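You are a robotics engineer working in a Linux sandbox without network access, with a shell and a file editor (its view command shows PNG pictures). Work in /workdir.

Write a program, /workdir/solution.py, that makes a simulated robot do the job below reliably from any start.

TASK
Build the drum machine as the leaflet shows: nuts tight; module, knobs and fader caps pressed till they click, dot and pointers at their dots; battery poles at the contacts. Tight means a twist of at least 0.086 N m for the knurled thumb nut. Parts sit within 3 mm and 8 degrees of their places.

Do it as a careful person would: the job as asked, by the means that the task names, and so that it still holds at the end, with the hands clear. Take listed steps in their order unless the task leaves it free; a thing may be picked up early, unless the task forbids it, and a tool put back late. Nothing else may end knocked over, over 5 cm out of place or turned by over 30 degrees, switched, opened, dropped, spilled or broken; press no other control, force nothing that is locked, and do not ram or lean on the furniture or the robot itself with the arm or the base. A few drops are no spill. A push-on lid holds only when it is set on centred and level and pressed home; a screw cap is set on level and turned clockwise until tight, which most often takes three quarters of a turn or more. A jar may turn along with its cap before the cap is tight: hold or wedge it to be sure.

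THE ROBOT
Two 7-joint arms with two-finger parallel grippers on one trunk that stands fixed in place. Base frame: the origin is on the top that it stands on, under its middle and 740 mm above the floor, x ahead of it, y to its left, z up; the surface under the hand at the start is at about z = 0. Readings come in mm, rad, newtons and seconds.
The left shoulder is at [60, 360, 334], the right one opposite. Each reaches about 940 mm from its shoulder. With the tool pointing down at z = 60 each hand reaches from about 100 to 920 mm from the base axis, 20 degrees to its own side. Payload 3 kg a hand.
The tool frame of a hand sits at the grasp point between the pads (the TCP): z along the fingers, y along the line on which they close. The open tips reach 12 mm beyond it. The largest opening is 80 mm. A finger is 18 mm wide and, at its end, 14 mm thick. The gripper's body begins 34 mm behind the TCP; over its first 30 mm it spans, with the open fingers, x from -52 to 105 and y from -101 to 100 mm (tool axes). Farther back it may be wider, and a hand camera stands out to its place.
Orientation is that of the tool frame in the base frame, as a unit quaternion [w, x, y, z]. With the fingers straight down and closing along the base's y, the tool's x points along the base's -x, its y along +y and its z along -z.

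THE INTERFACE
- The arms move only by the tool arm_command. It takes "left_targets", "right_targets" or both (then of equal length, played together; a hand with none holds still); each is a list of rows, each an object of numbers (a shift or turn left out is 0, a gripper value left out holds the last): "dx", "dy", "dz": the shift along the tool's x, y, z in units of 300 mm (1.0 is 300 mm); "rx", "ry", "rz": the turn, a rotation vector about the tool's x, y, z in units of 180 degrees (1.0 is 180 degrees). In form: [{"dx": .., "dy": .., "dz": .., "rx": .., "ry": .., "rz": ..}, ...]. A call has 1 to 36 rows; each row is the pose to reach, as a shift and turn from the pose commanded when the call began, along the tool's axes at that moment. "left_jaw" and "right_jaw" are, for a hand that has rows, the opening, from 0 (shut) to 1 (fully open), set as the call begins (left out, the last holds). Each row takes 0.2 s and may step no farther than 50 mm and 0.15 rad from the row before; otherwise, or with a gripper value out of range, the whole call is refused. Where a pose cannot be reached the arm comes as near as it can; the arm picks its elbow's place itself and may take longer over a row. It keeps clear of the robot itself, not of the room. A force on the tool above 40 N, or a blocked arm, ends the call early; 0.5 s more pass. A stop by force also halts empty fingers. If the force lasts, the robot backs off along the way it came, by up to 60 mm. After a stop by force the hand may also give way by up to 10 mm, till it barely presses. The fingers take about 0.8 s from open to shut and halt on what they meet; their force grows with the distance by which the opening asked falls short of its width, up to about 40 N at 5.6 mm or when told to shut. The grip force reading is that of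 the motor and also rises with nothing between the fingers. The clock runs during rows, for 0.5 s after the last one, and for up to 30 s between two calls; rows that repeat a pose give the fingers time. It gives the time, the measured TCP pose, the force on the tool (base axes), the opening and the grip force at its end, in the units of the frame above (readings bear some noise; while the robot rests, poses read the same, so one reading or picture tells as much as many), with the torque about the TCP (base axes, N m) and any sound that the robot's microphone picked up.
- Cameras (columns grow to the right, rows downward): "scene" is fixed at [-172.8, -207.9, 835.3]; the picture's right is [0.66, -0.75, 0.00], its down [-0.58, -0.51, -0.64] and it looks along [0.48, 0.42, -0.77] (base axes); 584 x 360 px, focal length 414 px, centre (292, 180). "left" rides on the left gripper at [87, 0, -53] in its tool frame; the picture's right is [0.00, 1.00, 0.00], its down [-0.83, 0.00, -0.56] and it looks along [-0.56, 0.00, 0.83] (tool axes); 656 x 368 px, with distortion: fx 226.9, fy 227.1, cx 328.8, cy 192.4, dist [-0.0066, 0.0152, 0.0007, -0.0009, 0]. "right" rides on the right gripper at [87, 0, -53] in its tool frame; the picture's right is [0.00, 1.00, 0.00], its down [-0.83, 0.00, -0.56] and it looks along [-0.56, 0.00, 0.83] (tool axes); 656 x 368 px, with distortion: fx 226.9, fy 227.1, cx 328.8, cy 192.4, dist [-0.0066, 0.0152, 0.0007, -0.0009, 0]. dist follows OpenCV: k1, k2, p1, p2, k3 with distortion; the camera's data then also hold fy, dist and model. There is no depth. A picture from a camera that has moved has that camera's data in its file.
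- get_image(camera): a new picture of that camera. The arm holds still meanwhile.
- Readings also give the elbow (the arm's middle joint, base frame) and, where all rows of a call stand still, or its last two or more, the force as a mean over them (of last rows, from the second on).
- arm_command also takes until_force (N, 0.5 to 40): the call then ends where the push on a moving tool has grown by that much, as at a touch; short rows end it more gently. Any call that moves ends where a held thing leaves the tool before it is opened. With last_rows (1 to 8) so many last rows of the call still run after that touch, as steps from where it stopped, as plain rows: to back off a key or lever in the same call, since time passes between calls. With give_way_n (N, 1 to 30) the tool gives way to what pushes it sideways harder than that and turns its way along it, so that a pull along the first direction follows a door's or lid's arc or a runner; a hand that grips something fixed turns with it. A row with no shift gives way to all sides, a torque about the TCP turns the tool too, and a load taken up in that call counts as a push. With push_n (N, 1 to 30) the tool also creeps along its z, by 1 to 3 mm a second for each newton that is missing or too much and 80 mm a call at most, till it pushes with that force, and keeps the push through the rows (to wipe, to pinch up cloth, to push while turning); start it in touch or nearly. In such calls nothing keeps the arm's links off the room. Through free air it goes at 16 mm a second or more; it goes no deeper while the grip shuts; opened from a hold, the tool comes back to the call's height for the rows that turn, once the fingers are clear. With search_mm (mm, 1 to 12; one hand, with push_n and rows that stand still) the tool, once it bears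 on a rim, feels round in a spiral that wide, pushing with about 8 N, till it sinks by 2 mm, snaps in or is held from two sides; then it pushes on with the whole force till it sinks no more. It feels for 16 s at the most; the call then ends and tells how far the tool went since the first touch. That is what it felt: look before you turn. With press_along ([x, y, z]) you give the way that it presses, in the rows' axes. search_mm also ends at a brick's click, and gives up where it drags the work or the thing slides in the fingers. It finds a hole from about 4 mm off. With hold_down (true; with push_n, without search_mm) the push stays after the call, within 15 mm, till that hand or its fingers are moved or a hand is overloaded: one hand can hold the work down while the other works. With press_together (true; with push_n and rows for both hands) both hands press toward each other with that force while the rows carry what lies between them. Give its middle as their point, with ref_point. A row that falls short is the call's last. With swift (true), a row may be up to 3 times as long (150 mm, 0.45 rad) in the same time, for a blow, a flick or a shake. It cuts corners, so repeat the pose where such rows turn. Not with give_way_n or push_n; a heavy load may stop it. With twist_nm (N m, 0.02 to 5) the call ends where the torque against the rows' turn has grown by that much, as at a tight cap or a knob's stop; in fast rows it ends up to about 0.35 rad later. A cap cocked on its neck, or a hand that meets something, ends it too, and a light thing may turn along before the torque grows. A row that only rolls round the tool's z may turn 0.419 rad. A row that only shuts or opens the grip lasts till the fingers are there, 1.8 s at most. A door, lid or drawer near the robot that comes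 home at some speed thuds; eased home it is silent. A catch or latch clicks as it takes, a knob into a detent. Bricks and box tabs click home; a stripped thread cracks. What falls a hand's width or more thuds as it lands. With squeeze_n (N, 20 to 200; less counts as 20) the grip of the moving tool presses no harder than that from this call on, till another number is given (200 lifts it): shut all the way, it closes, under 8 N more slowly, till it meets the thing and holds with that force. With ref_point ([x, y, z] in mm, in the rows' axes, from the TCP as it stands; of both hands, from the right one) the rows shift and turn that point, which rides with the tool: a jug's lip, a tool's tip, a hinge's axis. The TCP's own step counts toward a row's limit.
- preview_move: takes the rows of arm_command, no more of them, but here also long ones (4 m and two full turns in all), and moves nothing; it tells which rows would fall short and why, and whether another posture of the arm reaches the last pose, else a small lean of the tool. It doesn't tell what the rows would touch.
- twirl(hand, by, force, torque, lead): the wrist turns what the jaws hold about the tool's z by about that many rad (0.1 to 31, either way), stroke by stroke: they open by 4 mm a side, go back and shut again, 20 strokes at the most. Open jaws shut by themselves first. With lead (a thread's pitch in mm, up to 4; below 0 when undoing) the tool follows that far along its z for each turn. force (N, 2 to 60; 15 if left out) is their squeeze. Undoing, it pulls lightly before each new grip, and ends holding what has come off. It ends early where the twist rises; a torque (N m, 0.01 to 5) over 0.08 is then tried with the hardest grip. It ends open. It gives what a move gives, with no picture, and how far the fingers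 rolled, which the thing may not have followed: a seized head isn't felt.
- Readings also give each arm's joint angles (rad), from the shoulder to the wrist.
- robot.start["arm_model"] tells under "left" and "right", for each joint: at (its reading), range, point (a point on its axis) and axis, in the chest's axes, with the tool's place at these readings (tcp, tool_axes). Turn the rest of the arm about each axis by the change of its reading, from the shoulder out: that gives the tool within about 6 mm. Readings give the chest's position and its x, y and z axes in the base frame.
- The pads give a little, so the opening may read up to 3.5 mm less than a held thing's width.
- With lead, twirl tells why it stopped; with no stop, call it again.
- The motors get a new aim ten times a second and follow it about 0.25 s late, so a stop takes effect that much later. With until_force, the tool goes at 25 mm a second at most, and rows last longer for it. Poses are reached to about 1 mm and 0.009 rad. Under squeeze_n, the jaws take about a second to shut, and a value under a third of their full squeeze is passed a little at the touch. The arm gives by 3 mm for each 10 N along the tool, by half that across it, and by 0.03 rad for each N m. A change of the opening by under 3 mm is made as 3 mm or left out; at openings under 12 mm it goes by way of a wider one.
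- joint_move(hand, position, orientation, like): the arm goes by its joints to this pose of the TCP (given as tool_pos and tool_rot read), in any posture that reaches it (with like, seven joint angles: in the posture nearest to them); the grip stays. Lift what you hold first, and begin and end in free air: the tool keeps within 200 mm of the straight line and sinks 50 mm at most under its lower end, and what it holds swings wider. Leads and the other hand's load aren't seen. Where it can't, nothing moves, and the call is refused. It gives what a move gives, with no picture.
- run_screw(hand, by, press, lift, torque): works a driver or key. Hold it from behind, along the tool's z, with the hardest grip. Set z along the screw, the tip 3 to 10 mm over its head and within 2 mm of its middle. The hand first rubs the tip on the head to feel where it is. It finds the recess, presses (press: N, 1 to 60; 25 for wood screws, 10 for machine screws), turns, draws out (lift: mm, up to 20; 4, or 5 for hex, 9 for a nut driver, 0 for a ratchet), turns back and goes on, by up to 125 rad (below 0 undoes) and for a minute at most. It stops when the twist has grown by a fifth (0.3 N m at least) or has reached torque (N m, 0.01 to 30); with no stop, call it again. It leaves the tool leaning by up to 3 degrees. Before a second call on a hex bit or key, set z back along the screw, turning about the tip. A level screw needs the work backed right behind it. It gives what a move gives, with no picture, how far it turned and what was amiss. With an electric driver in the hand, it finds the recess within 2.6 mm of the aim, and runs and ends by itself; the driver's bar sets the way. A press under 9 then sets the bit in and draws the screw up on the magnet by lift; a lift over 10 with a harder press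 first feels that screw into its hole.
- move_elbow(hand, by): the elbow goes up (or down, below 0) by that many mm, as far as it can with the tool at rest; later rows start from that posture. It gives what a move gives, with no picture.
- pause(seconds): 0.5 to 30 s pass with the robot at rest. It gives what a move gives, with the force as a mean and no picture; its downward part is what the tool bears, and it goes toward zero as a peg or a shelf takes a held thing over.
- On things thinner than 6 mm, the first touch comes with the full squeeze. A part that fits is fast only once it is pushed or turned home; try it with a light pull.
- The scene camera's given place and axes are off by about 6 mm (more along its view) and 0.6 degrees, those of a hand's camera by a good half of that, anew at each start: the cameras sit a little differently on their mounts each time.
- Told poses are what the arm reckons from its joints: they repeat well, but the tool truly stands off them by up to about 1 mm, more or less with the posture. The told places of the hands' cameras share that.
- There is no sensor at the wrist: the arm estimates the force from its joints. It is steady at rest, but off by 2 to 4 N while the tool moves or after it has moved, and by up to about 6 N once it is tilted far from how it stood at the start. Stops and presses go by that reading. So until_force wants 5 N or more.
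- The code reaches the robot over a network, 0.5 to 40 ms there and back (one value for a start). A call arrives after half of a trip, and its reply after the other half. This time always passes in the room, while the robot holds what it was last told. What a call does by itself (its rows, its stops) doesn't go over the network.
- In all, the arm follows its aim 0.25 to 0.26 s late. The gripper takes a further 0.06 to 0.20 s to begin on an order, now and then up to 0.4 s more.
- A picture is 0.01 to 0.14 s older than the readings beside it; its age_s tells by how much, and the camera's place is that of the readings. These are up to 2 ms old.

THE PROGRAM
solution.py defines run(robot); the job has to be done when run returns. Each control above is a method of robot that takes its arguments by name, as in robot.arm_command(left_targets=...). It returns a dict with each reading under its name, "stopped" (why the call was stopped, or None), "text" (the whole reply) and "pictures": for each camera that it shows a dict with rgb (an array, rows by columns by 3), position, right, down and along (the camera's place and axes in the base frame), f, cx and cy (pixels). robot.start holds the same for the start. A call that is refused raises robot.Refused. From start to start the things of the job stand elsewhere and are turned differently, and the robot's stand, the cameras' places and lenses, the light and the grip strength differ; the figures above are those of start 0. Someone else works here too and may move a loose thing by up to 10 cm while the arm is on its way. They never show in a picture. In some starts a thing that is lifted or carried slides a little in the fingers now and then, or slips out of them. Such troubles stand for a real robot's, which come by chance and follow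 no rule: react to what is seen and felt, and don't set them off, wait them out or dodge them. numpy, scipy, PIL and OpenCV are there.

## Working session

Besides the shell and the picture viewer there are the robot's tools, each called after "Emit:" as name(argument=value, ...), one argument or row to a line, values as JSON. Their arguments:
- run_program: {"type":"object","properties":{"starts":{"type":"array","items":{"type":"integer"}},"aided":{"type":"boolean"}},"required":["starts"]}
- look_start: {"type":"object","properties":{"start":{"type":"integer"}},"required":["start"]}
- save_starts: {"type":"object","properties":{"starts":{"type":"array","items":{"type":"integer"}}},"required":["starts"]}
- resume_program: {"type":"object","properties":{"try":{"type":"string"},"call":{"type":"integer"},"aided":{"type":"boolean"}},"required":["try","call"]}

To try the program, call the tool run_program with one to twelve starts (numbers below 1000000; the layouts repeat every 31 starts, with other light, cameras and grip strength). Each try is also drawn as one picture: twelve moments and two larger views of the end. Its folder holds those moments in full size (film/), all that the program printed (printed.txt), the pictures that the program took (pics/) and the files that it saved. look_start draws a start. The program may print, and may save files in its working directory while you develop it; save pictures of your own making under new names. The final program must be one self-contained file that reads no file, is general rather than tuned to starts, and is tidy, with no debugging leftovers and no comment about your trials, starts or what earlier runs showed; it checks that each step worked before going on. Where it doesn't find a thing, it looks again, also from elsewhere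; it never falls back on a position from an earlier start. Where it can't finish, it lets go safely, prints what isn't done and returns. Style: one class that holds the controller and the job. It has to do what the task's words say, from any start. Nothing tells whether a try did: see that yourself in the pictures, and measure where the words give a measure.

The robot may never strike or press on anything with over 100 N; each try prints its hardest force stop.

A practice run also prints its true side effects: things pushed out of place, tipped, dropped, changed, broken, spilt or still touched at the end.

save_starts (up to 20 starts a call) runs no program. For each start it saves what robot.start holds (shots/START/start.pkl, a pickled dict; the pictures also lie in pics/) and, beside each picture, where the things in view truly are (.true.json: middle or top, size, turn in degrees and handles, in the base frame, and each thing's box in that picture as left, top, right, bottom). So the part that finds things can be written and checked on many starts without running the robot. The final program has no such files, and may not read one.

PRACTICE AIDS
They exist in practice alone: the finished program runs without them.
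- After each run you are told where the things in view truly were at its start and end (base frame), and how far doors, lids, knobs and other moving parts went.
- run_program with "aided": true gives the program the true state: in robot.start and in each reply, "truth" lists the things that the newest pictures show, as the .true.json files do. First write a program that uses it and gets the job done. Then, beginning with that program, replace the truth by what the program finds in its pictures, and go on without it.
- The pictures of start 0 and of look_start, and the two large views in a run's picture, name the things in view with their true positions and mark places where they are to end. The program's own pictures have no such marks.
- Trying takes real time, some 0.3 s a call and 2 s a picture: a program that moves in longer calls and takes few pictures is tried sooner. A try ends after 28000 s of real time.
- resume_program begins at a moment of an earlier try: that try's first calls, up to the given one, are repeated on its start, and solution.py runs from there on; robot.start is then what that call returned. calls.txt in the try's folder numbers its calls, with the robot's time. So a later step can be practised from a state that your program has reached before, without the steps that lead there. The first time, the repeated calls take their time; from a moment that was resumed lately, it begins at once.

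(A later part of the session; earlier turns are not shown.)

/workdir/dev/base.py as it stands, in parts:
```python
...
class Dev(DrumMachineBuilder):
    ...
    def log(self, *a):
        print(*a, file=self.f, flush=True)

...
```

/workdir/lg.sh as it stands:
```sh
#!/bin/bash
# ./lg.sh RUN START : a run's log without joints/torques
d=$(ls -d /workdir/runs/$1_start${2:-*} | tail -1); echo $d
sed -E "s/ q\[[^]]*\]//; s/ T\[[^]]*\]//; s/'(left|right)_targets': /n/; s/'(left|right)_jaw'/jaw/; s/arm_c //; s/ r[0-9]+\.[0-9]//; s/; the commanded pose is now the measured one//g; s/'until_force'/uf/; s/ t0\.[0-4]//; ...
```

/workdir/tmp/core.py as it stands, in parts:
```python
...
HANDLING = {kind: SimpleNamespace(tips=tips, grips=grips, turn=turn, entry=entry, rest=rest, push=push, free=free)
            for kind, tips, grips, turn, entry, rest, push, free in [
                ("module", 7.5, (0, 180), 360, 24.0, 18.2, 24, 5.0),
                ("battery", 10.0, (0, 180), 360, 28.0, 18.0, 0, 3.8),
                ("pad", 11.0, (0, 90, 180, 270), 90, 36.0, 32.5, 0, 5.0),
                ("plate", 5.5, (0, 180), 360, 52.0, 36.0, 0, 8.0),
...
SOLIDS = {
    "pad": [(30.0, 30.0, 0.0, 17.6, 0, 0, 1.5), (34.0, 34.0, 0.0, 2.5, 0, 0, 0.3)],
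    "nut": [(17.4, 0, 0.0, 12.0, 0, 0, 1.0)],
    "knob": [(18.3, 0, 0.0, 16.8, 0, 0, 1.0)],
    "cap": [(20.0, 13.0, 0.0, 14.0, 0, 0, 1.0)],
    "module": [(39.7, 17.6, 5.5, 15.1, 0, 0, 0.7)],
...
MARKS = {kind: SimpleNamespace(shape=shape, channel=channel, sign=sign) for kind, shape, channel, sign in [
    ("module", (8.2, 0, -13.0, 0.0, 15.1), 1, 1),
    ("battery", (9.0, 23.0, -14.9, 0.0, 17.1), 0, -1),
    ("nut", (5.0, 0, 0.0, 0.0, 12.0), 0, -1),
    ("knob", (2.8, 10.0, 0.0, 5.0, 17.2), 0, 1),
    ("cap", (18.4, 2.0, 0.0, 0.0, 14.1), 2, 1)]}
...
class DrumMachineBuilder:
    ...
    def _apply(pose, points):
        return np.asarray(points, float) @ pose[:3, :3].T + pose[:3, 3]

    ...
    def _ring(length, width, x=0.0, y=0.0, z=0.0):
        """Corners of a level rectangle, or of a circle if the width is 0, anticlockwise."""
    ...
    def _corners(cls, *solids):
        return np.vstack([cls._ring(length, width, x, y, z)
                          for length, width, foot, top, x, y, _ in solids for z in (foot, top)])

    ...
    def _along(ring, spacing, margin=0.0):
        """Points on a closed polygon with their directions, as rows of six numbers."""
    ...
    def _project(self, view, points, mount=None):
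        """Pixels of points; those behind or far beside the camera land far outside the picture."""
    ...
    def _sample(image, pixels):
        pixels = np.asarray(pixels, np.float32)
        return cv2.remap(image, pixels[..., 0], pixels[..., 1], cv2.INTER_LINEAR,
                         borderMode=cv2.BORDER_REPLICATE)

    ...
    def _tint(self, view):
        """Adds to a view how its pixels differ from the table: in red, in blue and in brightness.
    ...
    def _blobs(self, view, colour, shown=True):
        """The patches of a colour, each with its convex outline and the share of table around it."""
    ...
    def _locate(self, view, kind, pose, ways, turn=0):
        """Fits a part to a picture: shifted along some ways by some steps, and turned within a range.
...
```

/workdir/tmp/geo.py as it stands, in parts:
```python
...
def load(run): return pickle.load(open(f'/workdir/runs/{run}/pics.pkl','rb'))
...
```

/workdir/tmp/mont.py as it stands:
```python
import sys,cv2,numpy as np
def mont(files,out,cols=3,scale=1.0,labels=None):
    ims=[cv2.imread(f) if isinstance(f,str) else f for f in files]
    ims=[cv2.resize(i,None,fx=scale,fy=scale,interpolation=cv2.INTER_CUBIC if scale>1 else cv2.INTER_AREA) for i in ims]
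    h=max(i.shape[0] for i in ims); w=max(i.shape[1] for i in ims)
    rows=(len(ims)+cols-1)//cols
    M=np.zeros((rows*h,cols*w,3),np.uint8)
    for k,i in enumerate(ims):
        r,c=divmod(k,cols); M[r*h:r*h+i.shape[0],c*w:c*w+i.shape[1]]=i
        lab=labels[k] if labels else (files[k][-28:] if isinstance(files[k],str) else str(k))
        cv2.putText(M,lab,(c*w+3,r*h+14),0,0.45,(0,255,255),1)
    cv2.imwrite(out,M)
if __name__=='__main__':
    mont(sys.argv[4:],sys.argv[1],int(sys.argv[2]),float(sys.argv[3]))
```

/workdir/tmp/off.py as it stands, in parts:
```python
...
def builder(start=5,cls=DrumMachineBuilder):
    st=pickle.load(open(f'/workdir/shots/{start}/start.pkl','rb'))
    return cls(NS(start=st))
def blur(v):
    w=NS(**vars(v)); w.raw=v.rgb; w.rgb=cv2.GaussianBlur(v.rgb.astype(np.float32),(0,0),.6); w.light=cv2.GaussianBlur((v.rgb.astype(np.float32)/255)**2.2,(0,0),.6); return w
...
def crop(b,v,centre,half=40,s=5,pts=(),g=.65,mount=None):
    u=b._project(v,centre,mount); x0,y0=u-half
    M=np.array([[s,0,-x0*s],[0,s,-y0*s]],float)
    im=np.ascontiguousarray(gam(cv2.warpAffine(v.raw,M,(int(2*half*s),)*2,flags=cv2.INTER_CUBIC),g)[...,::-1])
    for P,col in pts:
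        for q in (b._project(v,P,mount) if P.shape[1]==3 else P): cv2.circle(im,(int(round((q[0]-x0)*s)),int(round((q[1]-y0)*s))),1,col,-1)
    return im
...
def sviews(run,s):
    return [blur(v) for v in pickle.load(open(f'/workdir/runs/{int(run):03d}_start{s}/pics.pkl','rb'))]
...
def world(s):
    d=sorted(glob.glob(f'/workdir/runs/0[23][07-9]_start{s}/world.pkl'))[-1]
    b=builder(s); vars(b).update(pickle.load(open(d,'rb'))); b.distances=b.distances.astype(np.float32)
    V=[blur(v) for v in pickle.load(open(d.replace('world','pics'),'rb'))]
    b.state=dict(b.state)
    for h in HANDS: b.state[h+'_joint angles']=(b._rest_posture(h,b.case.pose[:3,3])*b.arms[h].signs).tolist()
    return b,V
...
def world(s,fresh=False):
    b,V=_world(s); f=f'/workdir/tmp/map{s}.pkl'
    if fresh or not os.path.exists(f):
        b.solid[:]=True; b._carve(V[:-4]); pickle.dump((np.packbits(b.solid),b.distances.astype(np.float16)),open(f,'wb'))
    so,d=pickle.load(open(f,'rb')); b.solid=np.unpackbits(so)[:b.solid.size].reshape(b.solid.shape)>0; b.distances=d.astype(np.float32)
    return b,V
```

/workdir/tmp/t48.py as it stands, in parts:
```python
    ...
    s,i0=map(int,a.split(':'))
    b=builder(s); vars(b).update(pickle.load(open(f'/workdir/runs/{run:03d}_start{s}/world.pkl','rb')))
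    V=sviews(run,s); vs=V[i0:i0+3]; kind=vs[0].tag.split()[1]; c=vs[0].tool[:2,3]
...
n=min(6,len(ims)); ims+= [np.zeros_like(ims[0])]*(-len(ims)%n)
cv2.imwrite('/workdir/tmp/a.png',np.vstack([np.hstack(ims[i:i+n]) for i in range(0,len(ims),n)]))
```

```bash
cd /workdir && for s in 14 5; do ./lg.sh 035 $s | sed -n '59,2000p' | grep -v '^ #\|RELAY' | cut -c1-150; done
```

```text
STEP 0 ('module', 'purple') 82.7
EXAMINED True module [482.72 283.01 10.56] up [0.01 -0.01 -1. ] astray True cpu 1.1
 TRUTH sound module [482.0, 282.0, 8.0] -9.0 0 [0.0, 15.0]
 STRAYPICK left [482.72 283.01 19.56] y-8.7 0 0 29.6 9.2
 HELD [-0.02 0.48 1.55] y-179.9 t0.9
 HOVER left [480.52 260.21 0. ] y-8.7 grip 0 0 cost 0.0
 fit 2 3 [480.12 259.58 0. ] y-9.1 d [-0.4 0.36 0. 0. 0. -0.33] 87 0.97
 fit 1 3 [480.14 259.57 0. ] y-9.0 d [0.02 -0. 0. 0. 0. 0.1 ] 24 1.0
MEASURED True
 TRUTH sound module [480.0, 259.0, 8.0] -9.0 0 [0.0, 15.0]
STEP 1 ('module', 'purple') 120.7
EXAMINED True module [480.58 259.64 10.71] up [-0.01 0.01 -1. ] astray True cpu 1.1
 TRUTH sound module [480.0, 259.0, 8.0] -9.0 0 [0.0, 15.0]
 STRAYPICK left [480.58 259.64 19.71] y-8.8 0 0 29.6 9.2
 HELD [0.35 0.57 1.31] y0.1 t0.8
 HOVER left [460.38 280.14 0. ] y171.2 grip 180 0 cost 0.0
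 fit 2 3 [459.86 280.75 0. ] y-8.4 d [0.48 -0.39 0. 0. 0. 0.33] 86 0.96
 fit 1 3 [459.92 280.74 0. ] y-8.2 d [0.06 -0.01 0. 0. 0. 0.22] 24 1.0
MEASURED False
 TRUTH sound module [460.0, 280.0, 8.0] -9.0 0 [0.0, 15.0]
STEP 2 ('module', 'purple') 153.8
EXAMINED True module [460.47 280.78 10.48] up [-0.01 0. 1. ] astray True cpu 1.3
 TRUTH sound module [460.0, 280.0, 8.0] -9.0 0 [0.0, 15.0]
 STRAYPICK left [460.47 280.78 19.48] y-8.6 0 0 29.6 9.2
 HELD [-0.25 0.12 19.02] y-0.2
 HOVER left [460.57 279.88 0. ] y-8.6 grip 0 0 cost 0.0
 fit 2 3 [459.74 280.22 0. ] y-8.9 d [0.17 0.34 0. 0. 0. -0.28] 85 0.94
 fit 1 3 [459.83 280.2 0. ] y-8.3 d [0.09 -0.01 0. 0. 0. 0.59] 24 1.0
MEASURED True
 TRUTH sound module [460.0, 280.0, 8.0] -9.0 0 [0.0, 15.0]
STEP 3 ('module', 'purple') 188.0
EXAMINED True module [460.38 280. 10.64] up [-0.01 0. 1. ] astray True cpu 1.2
 TRUTH sound module [460.0, 280.0, 8.0] -9.0 0 [0.0, 15.0]
 STRAYPICK left [460.38 280. 19.64] y-8.2 0 0 29.6 9.1
 HELD [-0.34 0.38 19.55] y-0.1 t0.7
 HOVER left [460.28 280.2 0. ] y-8.2 grip 0 0 cost 0.0
 fit 2 3 [459.56 280.9 0. ] y-8.7 d [0.28 -0.3 0. 0. 0. -0.47] 85 0.94
 fit 1 3 [459.63 280.89 0. ] y-8.0 d [0.07 -0.01 0. 0. 0. 0.7 ] 24 1.0
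MEASURED True
 TRUTH sound module [460.0, 280.0, 8.0] -8.0 0 [0.0, 15.0]
STEP 0 ('battery', 'orange') 221.4
EXAMINED True battery [470.44 42.6 8.43] up [-0. 0. -1.] astray True cpu 1.3
 TRUTH square battery [468.0, 41.0, 9.0] 26.0 0 [0.0, 17.0]
 STRAYPICK left [470.44 42.6 17.43] y25.1 0 0 37.6 9.2
 HELD [2.38 -0.1 -0.72] y-179.8
NEW battery orange [519.7 -155.17] 0.68
 HOVER left [460.18 -179.8 0. ] y25.1 grip 0 0 cost 0.0
GONE battery orange [519.7 -155.17]
MOVED battery orange [460.18 -179.8 ] [468.18 -175.99]
 fit 2 3 [461.14 -179.35 0. ] y25.6 d [-0.05 -0.36 0. 0. 0. -2.39] 130 0.8
MEASURED True
 TRUTH square battery [460.0, -180.0, 9.0] 25.0 0 [0.0, 17.0]
STEP 1 ('battery', 'orange') 261.4
EXAMINED True battery [462.54 -178.73 8.6 ] up [0. -0.01 1. ] astray True cpu 1.3
 TRUTH square battery [460.0, -180.0, 9.0] 25.0 0 [0.0, 17.0]
 STRAYPICK left [461.55 -176.62 17.3 ] y-64.9 t15.0 48 1 60.4 2.4
 HELD [2.37 -2.59 17.01] y90.2 t15.8
STEP 2 ('battery', 'orange') 297.7
EXAMINED True battery [408.26 -241.55 13.12] up [-0.01 1. 0.02] astray True cpu 1.3
 TRUTH square battery [409.0, -242.0, 13.0] 160.0 90 [0.0, 26.0]
 STRAYPICK right [410.54 -235.26 19.14] y70.1 t48.0 -28 -1 60.4 6.8
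 HELD [2.06 6.15 15.37] y-89.8 t41.1
 HOVER right [398.7 -200.8 0. ] y-65.2 grip 180 0 cost 0.4
MOVED battery orange [398.7 -200.8] [401.81 -211.9 ]
 fit 2 3 [397.81 -202.74 0. ] y-65.5 d [0. 0.16 0. 0. 0. 0.54] 94 0.58
MEASURED True
 TRUTH square battery [399.0, -203.0, 9.0] -64.0 0 [0.0, 17.0]
STEP 3 ('battery', 'orange') 351.9
EXAMINED True battery [398.5 -204.4 8.74] up [-0.01 0.01 -1. ] astray True cpu 1.4
 TRUTH square battery [399.0, -203.0, 9.0] -64.0 0 [0.0, 17.0]
 STRAYPICK right [396.38 -205.37 17.43] y24.6 t15.0 48 1 60.4 -3.2
 HELD [1.95 -2.73 0.07] y-90.0 t14.6
STEP 0 ('cap', 'orange') 389.4
EXAMINED True cap [418.09 -66.94 7.99] up [-0.02 -0.02 1. ] astray True cpu 1.1
 STRAYPICK left [418.81 -71.82 17.26] y98.4 t28.0 48 1 32.0 1.9
 HELD [0.21 -5.03 15.93] y89.8 t29.0
 HOVER left [436.25 -104.39 0. ] y142.1 grip 90 0 cost 0.3
MOVED battery orange [437.53 -226.79] [447.38 -228.81]
 fit 2 3 [442.05 -96.32 0. ] y143.5 d [0.8 1.07 0. 0. 0. -0.65] 21 0.24
 fit 1 3 [442.05 -96.32 0. ] y143.5 d [0. 0. 0. 0. 0. 0.] 0 0.0
T the orange cap is not as it was seen
STEP 1 ('cap', 'orange') 441.0
EXAMINED True cap [437.29 -102.81 7.34] up [-0.01 1. -0.02] astray True cpu 1.0
 STRAYPICK right [440.22 -98.84 16.61] y-126.5 t28.0 48 1 32.0 -4.3
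 HELD [-0.01 9.18 2.29] y-89.2 t60.9
MOVED battery orange [447.38 -228.81] [447.1 -216.51]
 HOVER right [379.39 -258.5 0. ] y-170.8 grip 90 0 cost 0.6
 fit 2 3 [376.98 -251.56 0. ] y-170.9 d [-0.41 -0.07 0. 0. 0. 1.84] 39 0.45
 fit 1 3 [376.99 -251.61 0. ] y-171.1 d [0.01 -0.04 0. 0. 0. -0.19] 25 0.46
MEASURED True
STEP 2 ('cap', 'orange') 495.9
EXAMINED True cap [377.98 -257.26 8. ] up [0.01 0.01 -1. ] astray True cpu 1.2
 STRAYPICK left [377.31 -252.38 17.27] y-82.2 t28.0 48 1 32.0 7.9
 HELD [-0.03 -4.84 -2.34] y-90.0 t27.6
 HOVER left [484.64 -113.81 0. ] y-37.6 grip 90 0 cost 0.4
 fit 2 3 [480.1 -119.16 0. ] y-38.3 d [0.46 -0.36 0. 0. 0. 1.22] 49 0.57
 fit 1 3 [480.1 -119.16 0. ] y-38.4 d [0. 0. 0. 0. 0. -0.06] 36 0.67
MEASURED True
STEP 3 ('cap', 'orange') 548.5
EXAMINED True cap [484.45 -113.52 7.43] up [-0.01 1. -0.02] astray True cpu 1.2
 STRAYPICK left [484.45 -113.52 16.43] y-127.7 48 1 32.0 -0.3
 HELD [-0.54 9.06 6.84] y-89.4 t88.6
 HOVER left [477.98 -104.02 0. ] y-37.3 grip 0 0 cost 0.4
MOVED battery orange [447.1 -216.51] [444.89 -224.13]
MOVED cap orange [477.98 -104.02] [482.46 -97.15]
 fit 2 3 [471.91 -93.35 0. ] y-126.3 d [-0.55 -0.21 0. 0. 0. 1.71] 17 0.2
 fit 1 3 [472. -93.41 0. ] y-122.8 d [0.09 -0.06 0. 0. 0. 3.45] 1 0.02
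T the orange cap is not as it was seen
real time 692 cpu 60 calls 365
EXAMINED True pad [527.11 -224.45 8.34] up [0. 0. 1.] astray True cpu 1.8
 TRUTH red drum pad [527.0, -225.0, 9.0] 11.0 0 [0.0, 18.0]
 STRAYPICK left [522.98 -225.32 16.28] y11.8 t28.0 48 1 42.0 0.9
 HELD [-4.2 0.01 16.56] y0.0 t27.9
 HOVER left [492.48 -222.06 0. ] y-168.2 grip 180 0 cost 0.3
GONE pad red [492.48 -222.06]
NEW pad red [466.53 -227.05] 0.89
MEASURED False
STEP 1 ('pad', 'red') 139.0
EXAMINED True pad [464.08 -227.49 9.1 ] up [0.01 -0.01 -1. ] astray True cpu 1.2
 STRAYPICK left [464.55 -229.77 17.79] y101.7 t15.0 48 1 42.0 2.8
 HELD [2.87 -0.22 -0.08] y-0.1 t15.6
 HOVER left [488.27 -217.56 0. ] y11.4 grip 0 0 cost 0.3
 fit 1 3 [494.03 -218.89 0. ] y10.2 d [-0.24 0.67 0. 0. 0. -0.11] 36 0.56
MEASURED True
 TRUTH red drum pad [503.0, -215.0, 9.0] 101.0 180 [0.0, 18.0]
STEP 2 ('pad', 'red') 183.7
EXAMINED True pad [503.29 -214.87 8.83] up [-0. -0. -1.] astray True cpu 1.4
 TRUTH red drum pad [503.0, -215.0, 9.0] 101.0 180 [0.0, 18.0]
 STRAYPICK right [504.02 -219.03 16.78] y100.0 t28.0 48 1 42.0 1.5
 HELD [4.62 -0.13 0.83] y0.0 t27.8
 HOVER right [421.31 -229. 0. ] y-79.8 grip 90 0 cost 0.3
MOVED pad red [421.31 -229. ] [429.08 -227.5 ]
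 fit 1 3 [427.61 -224.16 0. ] y-81.2 d [0.52 0.34 0. 0. 0. 1.75] 34 0.53
MEASURED True
 TRUTH red drum pad [421.0, -228.0, 16.0] 99.0 100 [-2.0, 34.0]
STEP 3 ('pad', 'red') 234.8
EXAMINED True pad [420.76 -228.53 15.67] up [-0.99 0. -0.14] astray True cpu 1.2
 TRUTH red drum pad [421.0, -228.0, 16.0] 99.0 100 [-2.0, 34.0]
 STRAYPICK right [421.08 -230.84 24.36] y98.0 t15.0 48 1 42.0 -2.8
 HELD [-8.81 -0.12 10.14] y-180.0 t82.9
STEP 0 ('nut', 'yellow') 273.8
EXAMINED True nut [374.96 -163.38 7.13] up [0.01 -0. -1. ] astray True cpu 1.0
 TRUTH knurled thumb nut [375.0, -163.0, 6.0] 127.0 0 [0.0, 12.0]
 STRAYPICK right [378.65 -166.65 16.4 ] y138.5 t28.0 48 1 29.4 1.6
 HELD [-4.52 -0.19 -3.52] y176.5 t27.2
MOVED pad red [337.72 -323.23] [341.92 -316.69]
 HOVER left [396.48 -304.72 0. ] y35.2 grip 210 0 cost 0.6
 fit 2 2 [400.85 -295.95 0. ] y35.2 d [-0.64 -0.23 0. 0. 0. 0. ] 13 0.27
 fit 1 2 [400.73 -296.12 0. ] y35.2 d [-0.12 -0.17 0. 0. 0. 0. ] 6 0.25
 TRUTH knurled thumb nut [397.0, -301.0, 9.0] -39.0 90 [-3.0, 20.0]
T the yellow nut is not as it was seen
STEP 1 ('nut', 'yellow') 321.3
EXAMINED True nut [397.12 -300.9 9.09] up [0. 1. 0.02] astray True cpu 1.4
 TRUTH knurled thumb nut [397.0, -301.0, 9.0] -39.0 90 [-3.0, 20.0]
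 STRAYPICK left [399.71 -297.57 17.04] y-127.8 t28.0 48 1 29.4 6.9
 HELD [-0.13 8.5 2.13] y-90.1 t63.2
 HOVER left [399.5 -219.24 0. ] y-172.7 grip 150 0 cost 0.3
 fit 2 2 [399.18 -217.84 0. ] y-172.7 d [-0.31 0.4 0. 0. 0. 0. ] 48 1.0
 fit 1 2 [399.34 -217.94 0. ] y-172.7 d [0.15 -0.1 0. 0. 0. 0. ] 24 1.0
MEASURED True
 TRUTH knurled thumb nut [399.0, -219.0, 6.0] -100.0 0 [0.0, 12.0]
STEP 2 ('nut', 'yellow') 376.2
EXAMINED True nut [399.14 -217.9 7.14] up [-0.02 0.02 1. ] astray True cpu 1.1
 TRUTH knurled thumb nut [399.0, -219.0, 6.0] -100.0 0 [0.0, 12.0]
 STRAYPICK left [400.35 -219.89 15.83] y121.3 t15.0 48 1 29.4 -2.9
 HELD [-2.37 0.47 14.32] y-12.6 t16.2
 REFUSED joint_move {} joint_move was refused: it found no way there; nothing moved
 HOVER left [364.46 -181.62 0. ] y12.7 grip 300 0 cost 0.4
MOVED nut yellow [364.46 -181.62] [371.54 -179.88]
 fit 2 2 [364.86 -175.4 0. ] y12.7 d [0.32 -0.52 0. 0. 0. 0. ] 12 0.25
 fit 1 2 [364.85 -175.49 0. ] y12.7 d [-0.02 -0.09 0. 0. 0. 0. ] 6 0.25
 TRUTH knurled thumb nut [370.0, -180.0, 9.0] 77.0 90 [-4.0, 21.0]
T the yellow nut is not as it was seen
STEP 3 ('nut', 'yellow') 434.1
EXAMINED True nut [369.92 -178.56 9.04] up [-1. -0. -0.02] astray True cpu 1.1
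 TRUTH knurled thumb nut [370.0, -180.0, 9.0] 77.0 90 [-4.0, 21.0]
 STRAYPICK left [367.66 -178.02 17.74] y-13.4 t15.0 48 1 29.4 -3.2
 HELD [-8.69 -0.33 8.23] y179.9 t76.0
 HOVER left [482.77 -217.93 0. ] y31.8 grip 210 0 cost 0.2
 fit 2 2 [481.26 -218.63 0. ] y31.8 d [0.49 0.3 0. 0. 0. 0. ] 48 1.0
 fit 1 2 [481.07 -218.71 0. ] y31.8 d [-0.19 -0.08 0. 0. 0. 0. ] 24 1.0
MEASURED True
 TRUTH knurled thumb nut [481.0, -220.0, 6.0] -94.0 180 [0.0, 12.0]
STEP 0 ('knob', 'teal') 476.6
EXAMINED True knob [451.52 -273.42 9.04] up [0.02 0.04 -1. ] astray True cpu 1.0
 TRUTH teal pointer knob [451.0, -274.0, 9.0] 102.0 0 [0.0, 17.0]
 STRAYPICK left [449.41 -269.76 16.98] y-60.1 t28.0 48 1 30.3 0.3
 HELD [2.06 4.5 0.94] y60.2 t30.4
STEP 1 ('knob', 'teal') 512.6
EXAMINED True knob [417.12 -346.02 9.94] up [0. 1. -0.04] astray True cpu 1.4
 TRUTH teal pointer knob [418.0, -347.0, 9.0] 174.0 87 [-4.0, 22.0]
 STRAYPICK left [418.08 -341.9 17.88] y-103.1 t28.0 48 1 30.3 6.6
 HELD [-0.36 7.88 3.83] y-90.1 t59.8
 HOVER left [498.21 -279.69 0. ] y-103.1 grip 325 0 cost 0.3
 fit 2 3 [496.97 -277.95 0. ] y153.6 d [-0.24 -0.26 0. 0. 0. 0.69] 38 0.81
 fit 1 3 [496.86 -278.23 0. ] y153.3 d [-0.11 -0.28 0. 0. 0. -0.27] 23 1.0
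MEASURED False
 TRUTH teal pointer knob [497.0, -279.0, 9.0] 152.0 0 [0.0, 17.0]
STEP 2 ('knob', 'teal') 560.8
EXAMINED True knob [496.91 -277.78 9.15] up [-0. 0.02 -1. ] astray True cpu 1.0
 TRUTH teal pointer knob [497.0, -279.0, 9.0] 152.0 0 [0.0, 17.0]
 STRAYPICK right [501.13 -278.01 17.09] y176.9 t28.0 48 1 30.3 -4.6
 HELD [-4.1 -0.13 0.85] y-177.2 t27.9
 HOVER left [391.48 -259.28 0. ] y8.5 grip 310 0 cost 0.4
 fit 2 3 [393.78 -256.09 0. ] y-84.5 d [0.29 0.19 0. 0. 0. 11.04] 13 0.28
 fit 1 3 [393.78 -256.09 0. ] y-84.5 d [0. 0. 0. 0. 0. 0.] 0 0.0
 TRUTH teal pointer knob [394.0, -260.0, 9.0] -85.0 87 [-4.0, 22.0]
T the teal knob is not as it was seen
STEP 3 ('knob', 'teal') 628.1
EXAMINED True knob [393.27 -258.73 10.39] up [-1. 0. -0.06] astray True cpu 0.9
 TRUTH teal pointer knob [394.0, -260.0, 9.0] -85.0 87 [-4.0, 22.0]
 STRAYPICK left [390.95 -258.6 19.09] y-3.0 t15.0 48 1 30.3 -3.5
 HELD [-8.63 -0.79 9.97] y179.8 t78.6
real time 795 cpu 63 calls 374
```

```bash
cd /workdir && for s in 14 5; do grep "pic .* hover" runs/035_start$s/log.txt | awk '{printf "%s:%s ", $3,$6}'; echo; done; cd tmp; cat > t46.py <<'EOF'
from off import *
import sys
run=int(sys.argv[1]); ims=[]; cache={}
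for a in sys.argv[2:]:
    s,ii=a.split(':'); s=int(s)
    b=builder(s); vars(b).update(pickle.load(open(f'/workdir/runs/{run:03d}_start{s}/world.pkl','rb')))
    V=sviews(run,s)
    for i in map(int,ii.split(',')):
        v=V[i]; c=v.tool[:3,3]*[1,1,0]+[0,0,8]
        im=crop(b,v,c,half=45,s=2.2,g=.8); cv2.putText(im,f'{s}:{i} {v.tag}',(3,14),0,.45,(255,255,255)); ims.append(im)
n=min(7,len(ims)); ims+= [np.zeros_like(ims[0])]*(-len(ims)%n)
cv2.imwrite('/workdir/tmp/a.png',np.vstack([np.hstack(ims[i:i+n]) for i in range(0,len(ims),n)]))
EOF
```

```text
21:module 27:module 33:module 39:module 45:battery 56:battery 67:cap 73:cap 79:cap 85:cap 
21:pad 27:pad 33:pad 44:nut 50:nut 56:nut 62:nut 73:knob 79:knob 
```

```bash
cd /workdir/tmp && python3 t46.py 35 14:45,46,47,51,52,56,57,67,68,73,74,79,80,85 5:21,22,27,28,33,34,44,45,50,56,62,73,79,80
```

```text
(no output)
```

View /workdir/tmp/a.png

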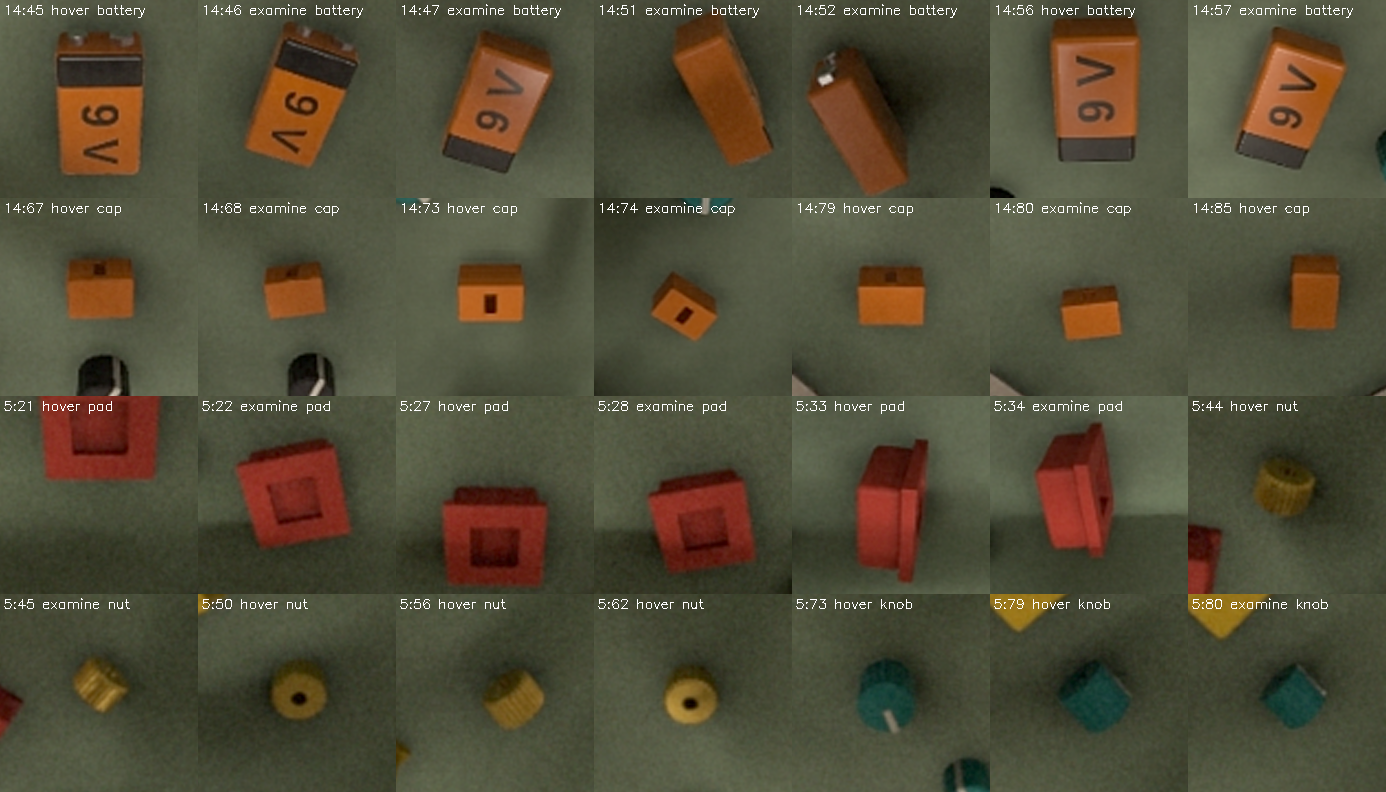

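```bash
cd /workdir/tmp && cat > t49.py <<'EOF'
from off import *
import sys,glob,re
rows=[]
for d in sorted(glob.glob('/workdir/runs/03[2-9]_start*')+glob.glob('/workdir/runs/04*_start*')):
    run,s=map(int,re.findall(r'(\d+)_start(\d+)',d)[0])
    if len(sys.argv)>1 and str(run) not in sys.argv[1:]: continue
    b=builder(s%31); vars(b).update(pickle.load(open(d+'/world.pkl','rb')))
    for v in pickle.load(open(d+'/pics.pkl','rb')):
        if not v.tag.startswith('hover') or 'plate' in v.tag or not hasattr(v,'loose'): continue
        v=blur(v); kind=v.tag.split()[1]; c=v.tool[:2,3]
        k,col,p=min([l for l in v.loose if l[0]==kind],key=lambda l:np.linalg.norm(l[2][:2,3]-c))
        ways=[(way,np.arange(-10,11)) for way in np.eye(3)[:2]]
        fit=b._locate(v,kind,p,ways,HANDLING[kind].turn); b._tint(v)
        hull=cv2.convexHull(b._project(v,b._apply(fit.pose,b._corners(*SOLIDS[kind]))).astype(np.float32)); A=cv2.contourArea(hull)
        iou=max([(lambda c:c/(A+bl.area-c))(cv2.intersectConvexConvex(hull,bl.hull)[0]) for bl in b._blobs(v,col)],default=0)
        con=0
        L,W,_,top,x,y,_=SOLIDS[kind][0]
        face=b._apply(fit.pose,np.vstack([b._along(b._ring(f*L,f*W,x,y,top),1.)[:,:3] for f in (.3,.5,.7,.85)]))
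        fv=b._sample(v.light,b._project(v,face)[None])[0]
        if kind in MARKS:
            m=MARKS[kind]; l,w,mx,my,mz=m.shape
            ins=b._apply(fit.pose,b._along(b._ring(l*.4,w*.4,mx,my,mz),.5)[:,:3])
            iv=b._sample(v.light,b._project(v,ins)[None])[0]
            con=m.sign*np.log((np.median(iv[:,m.channel])+.003)/(np.median(fv[:,m.channel])+.003))
        g=fv.sum(1); uni=np.log(np.percentile(g,95)/np.percentile(g,5))
        ts=[t for t in v.truth or [] if kind in t['name'] and np.hypot(*(np.array(t['centre'][:2])-c))<40]
        t=min(ts,key=lambda t:np.hypot(*(np.array(t['centre'][:2])-c)),default=None)
        rows.append((kind,f"{run}/{s}:{v.index} {col} tilt {t and t['tilt']} share {fit.share:.2f} iou {iou:.2f} con {con:.2f} uni {uni:.2f}"))
for k,r in sorted(rows,key=lambda r:r[0]): print(k,r)
EOF
python3 t49.py
```

```text
battery 32/1:20 orange tilt 0 share 0.70 iou 0.85 con 2.83 uni 2.77
battery 32/1:21 orange tilt 0 share 0.67 iou 0.85 con 2.92 uni 2.85
battery 32/1:22 orange tilt 0 share 0.65 iou 0.82 con 3.72 uni 3.85
battery 32/1:23 orange tilt 0 share 0.77 iou 0.82 con 3.57 uni 3.33
battery 32/1:24 orange tilt 0 share 0.56 iou 0.85 con 3.48 uni 4.05
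battery 32/1:26 orange tilt 0 share 0.48 iou 0.73 con 2.38 uni 2.57
battery 32/1:28 orange tilt 0 share 0.47 iou 0.74 con 2.42 uni 2.59
battery 32/1:30 orange tilt 0 share 0.48 iou 0.74 con 2.21 uni 2.55
battery 32/1:32 orange tilt 0 share 0.48 iou 0.74 con 2.34 uni 2.52
battery 32/1:34 orange tilt 0 share 0.48 iou 0.71 con 1.52 uni 1.05
battery 32/14:20 orange tilt 0 share 0.79 iou 0.59 con 3.33 uni 3.61
battery 32/3:20 orange tilt 0 share 0.71 iou 0.78 con 2.96 uni 2.88
battery 32/5:20 orange tilt 0 share 0.65 iou 0.86 con 2.98 uni 3.00
battery 32/5:21 orange tilt 0 share 0.71 iou 0.85 con 3.07 uni 3.02
battery 32/5:22 orange tilt 0 share 0.70 iou 0.85 con 2.69 uni 2.42
battery 32/5:23 orange tilt 0 share 0.72 iou 0.85 con 3.50 uni 3.74
battery 32/5:24 orange tilt 0 share 0.74 iou 0.86 con 2.98 uni 2.90
battery 32/5:25 orange tilt 0 share 0.71 iou 0.82 con 3.70 uni 4.44
battery 32/5:26 orange tilt 0 share 0.71 iou 0.77 con 3.99 uni 4.82
battery 32/5:30 orange tilt 0 share 0.63 iou 0.81 con 3.05 uni 3.41
battery 32/5:31 orange tilt 0 share 0.64 iou 0.76 con 4.04 uni 4.53
battery 32/5:34 orange tilt 0 share 0.63 iou 0.78 con 2.69 uni 3.08
battery 33/1:21 orange tilt 0 share 0.78 iou 0.84 con 2.86 uni 2.76
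battery 33/1:24 orange tilt 0 share 0.76 iou 0.85 con 3.03 uni 2.82
battery 33/1:27 orange tilt 0 share 0.77 iou 0.59 con 3.52 uni 3.75
battery 33/1:30 orange tilt 180 share 0.53 iou 0.94 con 0.03 uni 0.51
battery 33/1:31 orange tilt 180 share 0.53 iou 0.95 con 0.01 uni 0.52
battery 33/1:34 orange tilt None share 0.47 iou 0.91 con 0.77 uni 0.93
battery 33/14:21 orange tilt 0 share 0.83 iou 0.60 con 3.54 uni 3.77
battery 33/3:21 orange tilt 0 share 0.76 iou 0.78 con 2.85 uni 2.89
battery 33/5:21 orange tilt 0 share 0.73 iou 0.87 con 3.23 uni 3.35
battery 33/5:24 orange tilt 0 share 0.74 iou 0.61 con 4.10 uni 5.23
battery 34/14:22 orange tilt 0 share 0.85 iou 0.59 con 3.40 uni 3.46
battery 35/14:45 orange tilt 0 share 0.81 iou 0.59 con 3.02 uni 3.07
battery 35/14:56 orange tilt 0 share 0.65 iou 0.79 con 2.15 uni 2.00
cap 32/3:97 orange tilt None share 1.00 iou 0.93 con 2.66 uni 0.77
cap 32/3:101 orange tilt None share 1.00 iou 0.91 con 2.93 uni 0.74
cap 32/3:153 orange tilt None share 0.50 iou 0.00 con 1.52 uni 2.41
cap 32/3:154 orange tilt None share 0.50 iou 0.00 con 0.45 uni 2.17
cap 33/14:99 orange tilt None share 1.00 iou 0.93 con 2.13 uni 0.85
cap 33/14:103 orange tilt None share 1.00 iou 0.93 con 2.69 uni 0.70
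cap 33/14:104 orange tilt None share 0.00 iou 0.00 con -0.00 uni 0.19
cap 33/14:105 orange tilt None share 1.00 iou 0.91 con 2.93 uni 0.79
cap 35/14:67 orange tilt None share 0.00 iou 0.47 con -0.16 uni 2.29
cap 35/14:73 orange tilt None share 0.46 iou 0.56 con 0.80 uni 2.02
cap 35/14:79 orange tilt None share 0.67 iou 0.49 con 0.59 uni 2.55
cap 35/14:85 orange tilt None share 0.02 iou 0.31 con 0.37 uni 2.08
knob 32/3:75 black tilt None share 0.97 iou 0.89 con 3.01 uni 4.11
knob 32/3:80 teal tilt 0 share 1.00 iou 0.94 con 2.63 uni 1.50
knob 32/3:81 teal tilt 0 share 1.00 iou 0.94 con 2.96 uni 1.59
knob 32/3:85 black tilt 0 share 1.00 iou 0.89 con 3.31 uni 3.84
knob 32/3:89 teal tilt None share 1.00 iou 0.92 con 3.21 uni 1.76
knob 32/3:90 teal tilt None share 1.00 iou 0.95 con 3.18 uni 1.51
knob 32/3:93 teal tilt None share 1.00 iou 0.93 con 3.23 uni 1.68
knob 33/14:73 black tilt 0 share 1.00 iou 0.88 con 3.03 uni 3.62
knob 33/14:74 black tilt 0 share 1.00 iou 0.89 con 2.86 uni 3.65
knob 33/14:80 teal tilt 0 share 1.00 iou 0.91 con 2.87 uni 1.68
knob 33/14:81 teal tilt 0 share 1.00 iou 0.87 con 2.96 uni 1.85
knob 33/14:86 black tilt 0 share 1.00 iou 0.87 con 3.17 uni 3.46
knob 33/14:87 black tilt 0 share 1.00 iou 0.88 con 3.31 uni 3.80
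knob 33/14:92 teal tilt None share 1.00 iou 0.92 con 3.27 uni 1.73
knob 33/14:93 teal tilt 0 share 1.00 iou 0.93 con 2.94 uni 1.70
knob 33/14:94 teal tilt 0 share 1.00 iou 0.94 con 3.01 uni 1.77
knob 35/5:73 teal tilt 0 share 1.00 iou 0.94 con 2.94 uni 2.00
knob 35/5:79 teal tilt 87 share 0.00 iou 0.73 con 0.09 uni 0.47
module 32/1:16 purple tilt 0 share 1.00 iou 0.93 con 1.19 uni 2.28
module 32/14:16 purple tilt 0 share 1.00 iou 0.92 con 2.61 uni 1.51
module 32/3:16 purple tilt 0 share 1.00 iou 0.93 con 2.58 uni 1.46
module 32/5:16 purple tilt 0 share 1.00 iou 0.91 con 2.55 uni 1.48
module 33/1:16 purple tilt 0 share 1.00 iou 0.91 con 1.51 uni 2.01
module 33/1:17 purple tilt 0 share 1.00 iou 0.94 con 1.14 uni 2.46
module 33/14:16 purple tilt 0 share 1.00 iou 0.92 con 2.57 uni 1.54
module 33/14:17 purple tilt 0 share 1.00 iou 0.92 con 2.60 uni 1.57
module 33/3:16 purple tilt 0 share 1.00 iou 0.92 con 2.20 uni 1.36
module 33/3:17 purple tilt 0 share 1.00 iou 0.93 con 2.56 uni 1.41
module 33/5:16 purple tilt 0 share 1.00 iou 0.93 con 2.25 uni 1.37
module 33/5:17 purple tilt 0 share 1.00 iou 0.92 con 2.56 uni 1.41
module 35/14:21 purple tilt 0 share 1.00 iou 0.94 con 2.60 uni 1.65
module 35/14:27 purple tilt 0 share 1.00 iou 0.92 con 2.58 uni 1.70
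module 35/14:33 purple tilt 0 share 1.00 iou 0.93 con 2.60 uni 1.60
module 35/14:39 purple tilt 0 share 1.00 iou 0.92 con 2.60 uni 1.78
nut 32/14:61 yellow tilt 0 share 1.00 iou 0.92 con 3.24 uni 1.02
nut 32/14:65 yellow tilt 0 share 1.00 iou 0.91 con 3.16 uni 1.05
nut 32/14:66 yellow tilt 0 share 1.00 iou 0.91 con 2.96 uni 0.98
nut 32/14:69 yellow tilt 0 share 1.00 iou 0.90 con 3.08 uni 0.96
nut 32/14:72 yellow tilt 0 share 1.00 iou 0.91 con 3.22 uni 1.09
nut 32/14:85 yellow tilt 0 share 1.00 iou 0.91 con 3.66 uni 0.92
nut 32/3:58 yellow tilt 0 share 1.00 iou 0.89 con 3.09 uni 0.90
nut 32/3:62 yellow tilt 0 share 1.00 iou 0.90 con 2.78 uni 0.97
nut 32/3:66 yellow tilt 0 share 1.00 iou 0.90 con 2.93 uni 1.00
nut 32/3:67 yellow tilt 0 share 1.00 iou 0.89 con 3.11 uni 0.91
nut 32/3:71 yellow tilt 0 share 1.00 iou 0.92 con 3.10 uni 1.56
nut 33/14:54 yellow tilt 0 share 1.00 iou 0.92 con 3.44 uni 1.04
nut 33/14:58 yellow tilt 0 share 1.00 iou 0.90 con 3.21 uni 1.03
nut 33/14:62 yellow tilt 0 share 1.00 iou 0.92 con 3.14 uni 1.01
nut 33/14:66 yellow tilt 0 share 1.00 iou 0.91 con 3.00 uni 1.04
nut 33/14:69 yellow tilt 0 share 1.00 iou 0.92 con 4.01 uni 0.95
nut 33/3:54 yellow tilt 0 share 1.00 iou 0.90 con 2.71 uni 0.94
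nut 33/3:58 yellow tilt 0 share 1.00 iou 0.89 con 3.05 uni 0.93
nut 33/3:62 yellow tilt 0 share 1.00 iou 0.88 con 2.82 uni 0.92
nut 33/3:66 yellow tilt 0 share 1.00 iou 0.87 con 2.86 uni 0.97
nut 35/5:44 yellow tilt 90 share 0.25 iou 0.42 con 0.25 uni 2.36
nut 35/5:50 yellow tilt 0 share 1.00 iou 0.89 con 2.84 uni 0.98
nut 35/5:56 yellow tilt 90 share 0.29 iou 0.41 con 0.31 uni 2.54
nut 35/5:62 yellow tilt 180 share 1.00 iou 0.90 con 2.99 uni 1.76
pad 32/14:24 blue tilt 0 share 0.97 iou 0.95 con 0.00 uni 0.44
pad 32/14:28 yellow tilt 0 share 0.94 iou 0.96 con 0.00 uni 0.66
pad 32/14:32 red tilt 0 share 1.00 iou 0.94 con 0.00 uni 0.58
pad 32/14:36 red tilt 0 share 0.97 iou 0.80 con 0.00 uni 0.38
pad 32/14:38 red tilt 0 share 0.95 iou 0.74 con 0.00 uni 0.44
pad 32/14:40 red tilt 0 share 0.91 iou 0.71 con 0.00 uni 0.23
pad 32/14:42 red tilt 0 share 0.80 iou 0.73 con 0.00 uni 0.19
pad 32/14:44 red tilt 0 share 0.92 iou 0.73 con 0.00 uni 0.51
pad 32/14:48 blue tilt 0 share 1.00 iou 0.95 con 0.00 uni 0.44
pad 32/14:52 yellow tilt 0 share 0.95 iou 0.93 con 0.00 uni 0.22
pad 32/3:24 blue tilt 0 share 1.00 iou 0.95 con 0.00 uni 0.21
pad 32/3:28 yellow tilt 0 share 0.94 iou 0.96 con 0.00 uni 0.29
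pad 32/3:32 red tilt 0 share 1.00 iou 0.92 con 0.00 uni 0.51
pad 32/3:33 red tilt 0 share 1.00 iou 0.93 con 0.00 uni 0.17
pad 32/3:37 red tilt 0 share 1.00 iou 0.93 con 0.00 uni 0.60
pad 32/3:41 blue tilt 0 share 1.00 iou 0.94 con 0.00 uni 0.60
pad 32/3:45 yellow tilt 0 share 0.88 iou 0.94 con 0.00 uni 0.11
pad 32/3:46 yellow tilt 0 share 0.89 iou 0.96 con 0.00 uni 0.34
pad 32/3:49 yellow tilt 0 share 0.95 iou 0.95 con 0.00 uni 0.62
pad 32/5:38 blue tilt 0 share 0.94 iou 0.95 con 0.00 uni 0.86
pad 32/5:43 yellow tilt 0 share 0.98 iou 0.94 con 0.00 uni 0.53
pad 32/5:44 yellow tilt 0 share 0.97 iou 0.93 con 0.00 uni 0.19
pad 32/5:48 red tilt 0 share 0.84 iou 0.89 con 0.00 uni 0.33
pad 32/5:52 red tilt 0 share 1.00 iou 0.94 con 0.00 uni 0.34
pad 32/5:56 blue tilt 0 share 0.92 iou 0.96 con 0.00 uni 0.34
pad 32/5:62 blue tilt 0 share 1.00 iou 0.96 con 0.00 uni 0.35
pad 33/1:42 blue tilt 0 share 1.00 iou 0.96 con 0.00 uni 0.31
pad 33/1:46 yellow tilt 0 share 1.00 iou 0.95 con 0.00 uni 0.60
pad 33/1:50 red tilt 0 share 1.00 iou 0.87 con 0.00 uni 0.27
pad 33/1:51 red tilt 0 share 0.98 iou 0.84 con 0.00 uni 0.47
pad 33/1:55 red tilt 0 share 1.00 iou 0.91 con 0.00 uni 0.43
pad 33/1:56 red tilt 0 share 1.00 iou 0.90 con 0.00 uni 0.44
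pad 33/1:59 red tilt 0 share 1.00 iou 0.94 con 0.00 uni 1.48
pad 33/1:63 blue tilt 0 share 0.81 iou 0.94 con 0.00 uni 0.27
pad 33/1:67 yellow tilt 0 share 1.00 iou 0.96 con 0.00 uni 0.24
pad 33/14:25 blue tilt 0 share 1.00 iou 0.95 con 0.00 uni 0.39
pad 33/14:29 yellow tilt 0 share 0.98 iou 0.95 con 0.00 uni 0.26
pad 33/14:33 red tilt 0 share 1.00 iou 0.94 con 0.00 uni 0.50
pad 33/14:37 red tilt 0 share 0.77 iou 0.75 con 0.00 uni 0.46
pad 33/14:41 blue tilt 0 share 1.00 iou 0.95 con 0.00 uni 0.97
pad 33/14:45 yellow tilt 0 share 0.95 iou 0.94 con 0.00 uni 0.22
pad 33/3:25 blue tilt 0 share 0.95 iou 0.93 con 0.00 uni 0.26
pad 33/3:29 yellow tilt 0 share 0.91 iou 0.95 con 0.00 uni 0.56
pad 33/3:33 red tilt 0 share 1.00 iou 0.93 con 0.00 uni 0.22
pad 33/3:37 red tilt 0 share 1.00 iou 0.94 con 0.00 uni 0.66
pad 33/3:41 blue tilt 0 share 1.00 iou 0.94 con 0.00 uni 0.56
pad 33/3:45 yellow tilt 0 share 0.98 iou 0.94 con 0.00 uni 0.11
pad 35/5:21 red tilt None share 0.36 iou 0.28 con 0.00 uni 1.16
pad 35/5:27 red tilt 180 share 0.56 iou 0.48 con 0.00 uni 2.34
pad 35/5:33 red tilt 100 share 0.53 iou 0.58 con 0.00 uni 2.26
```

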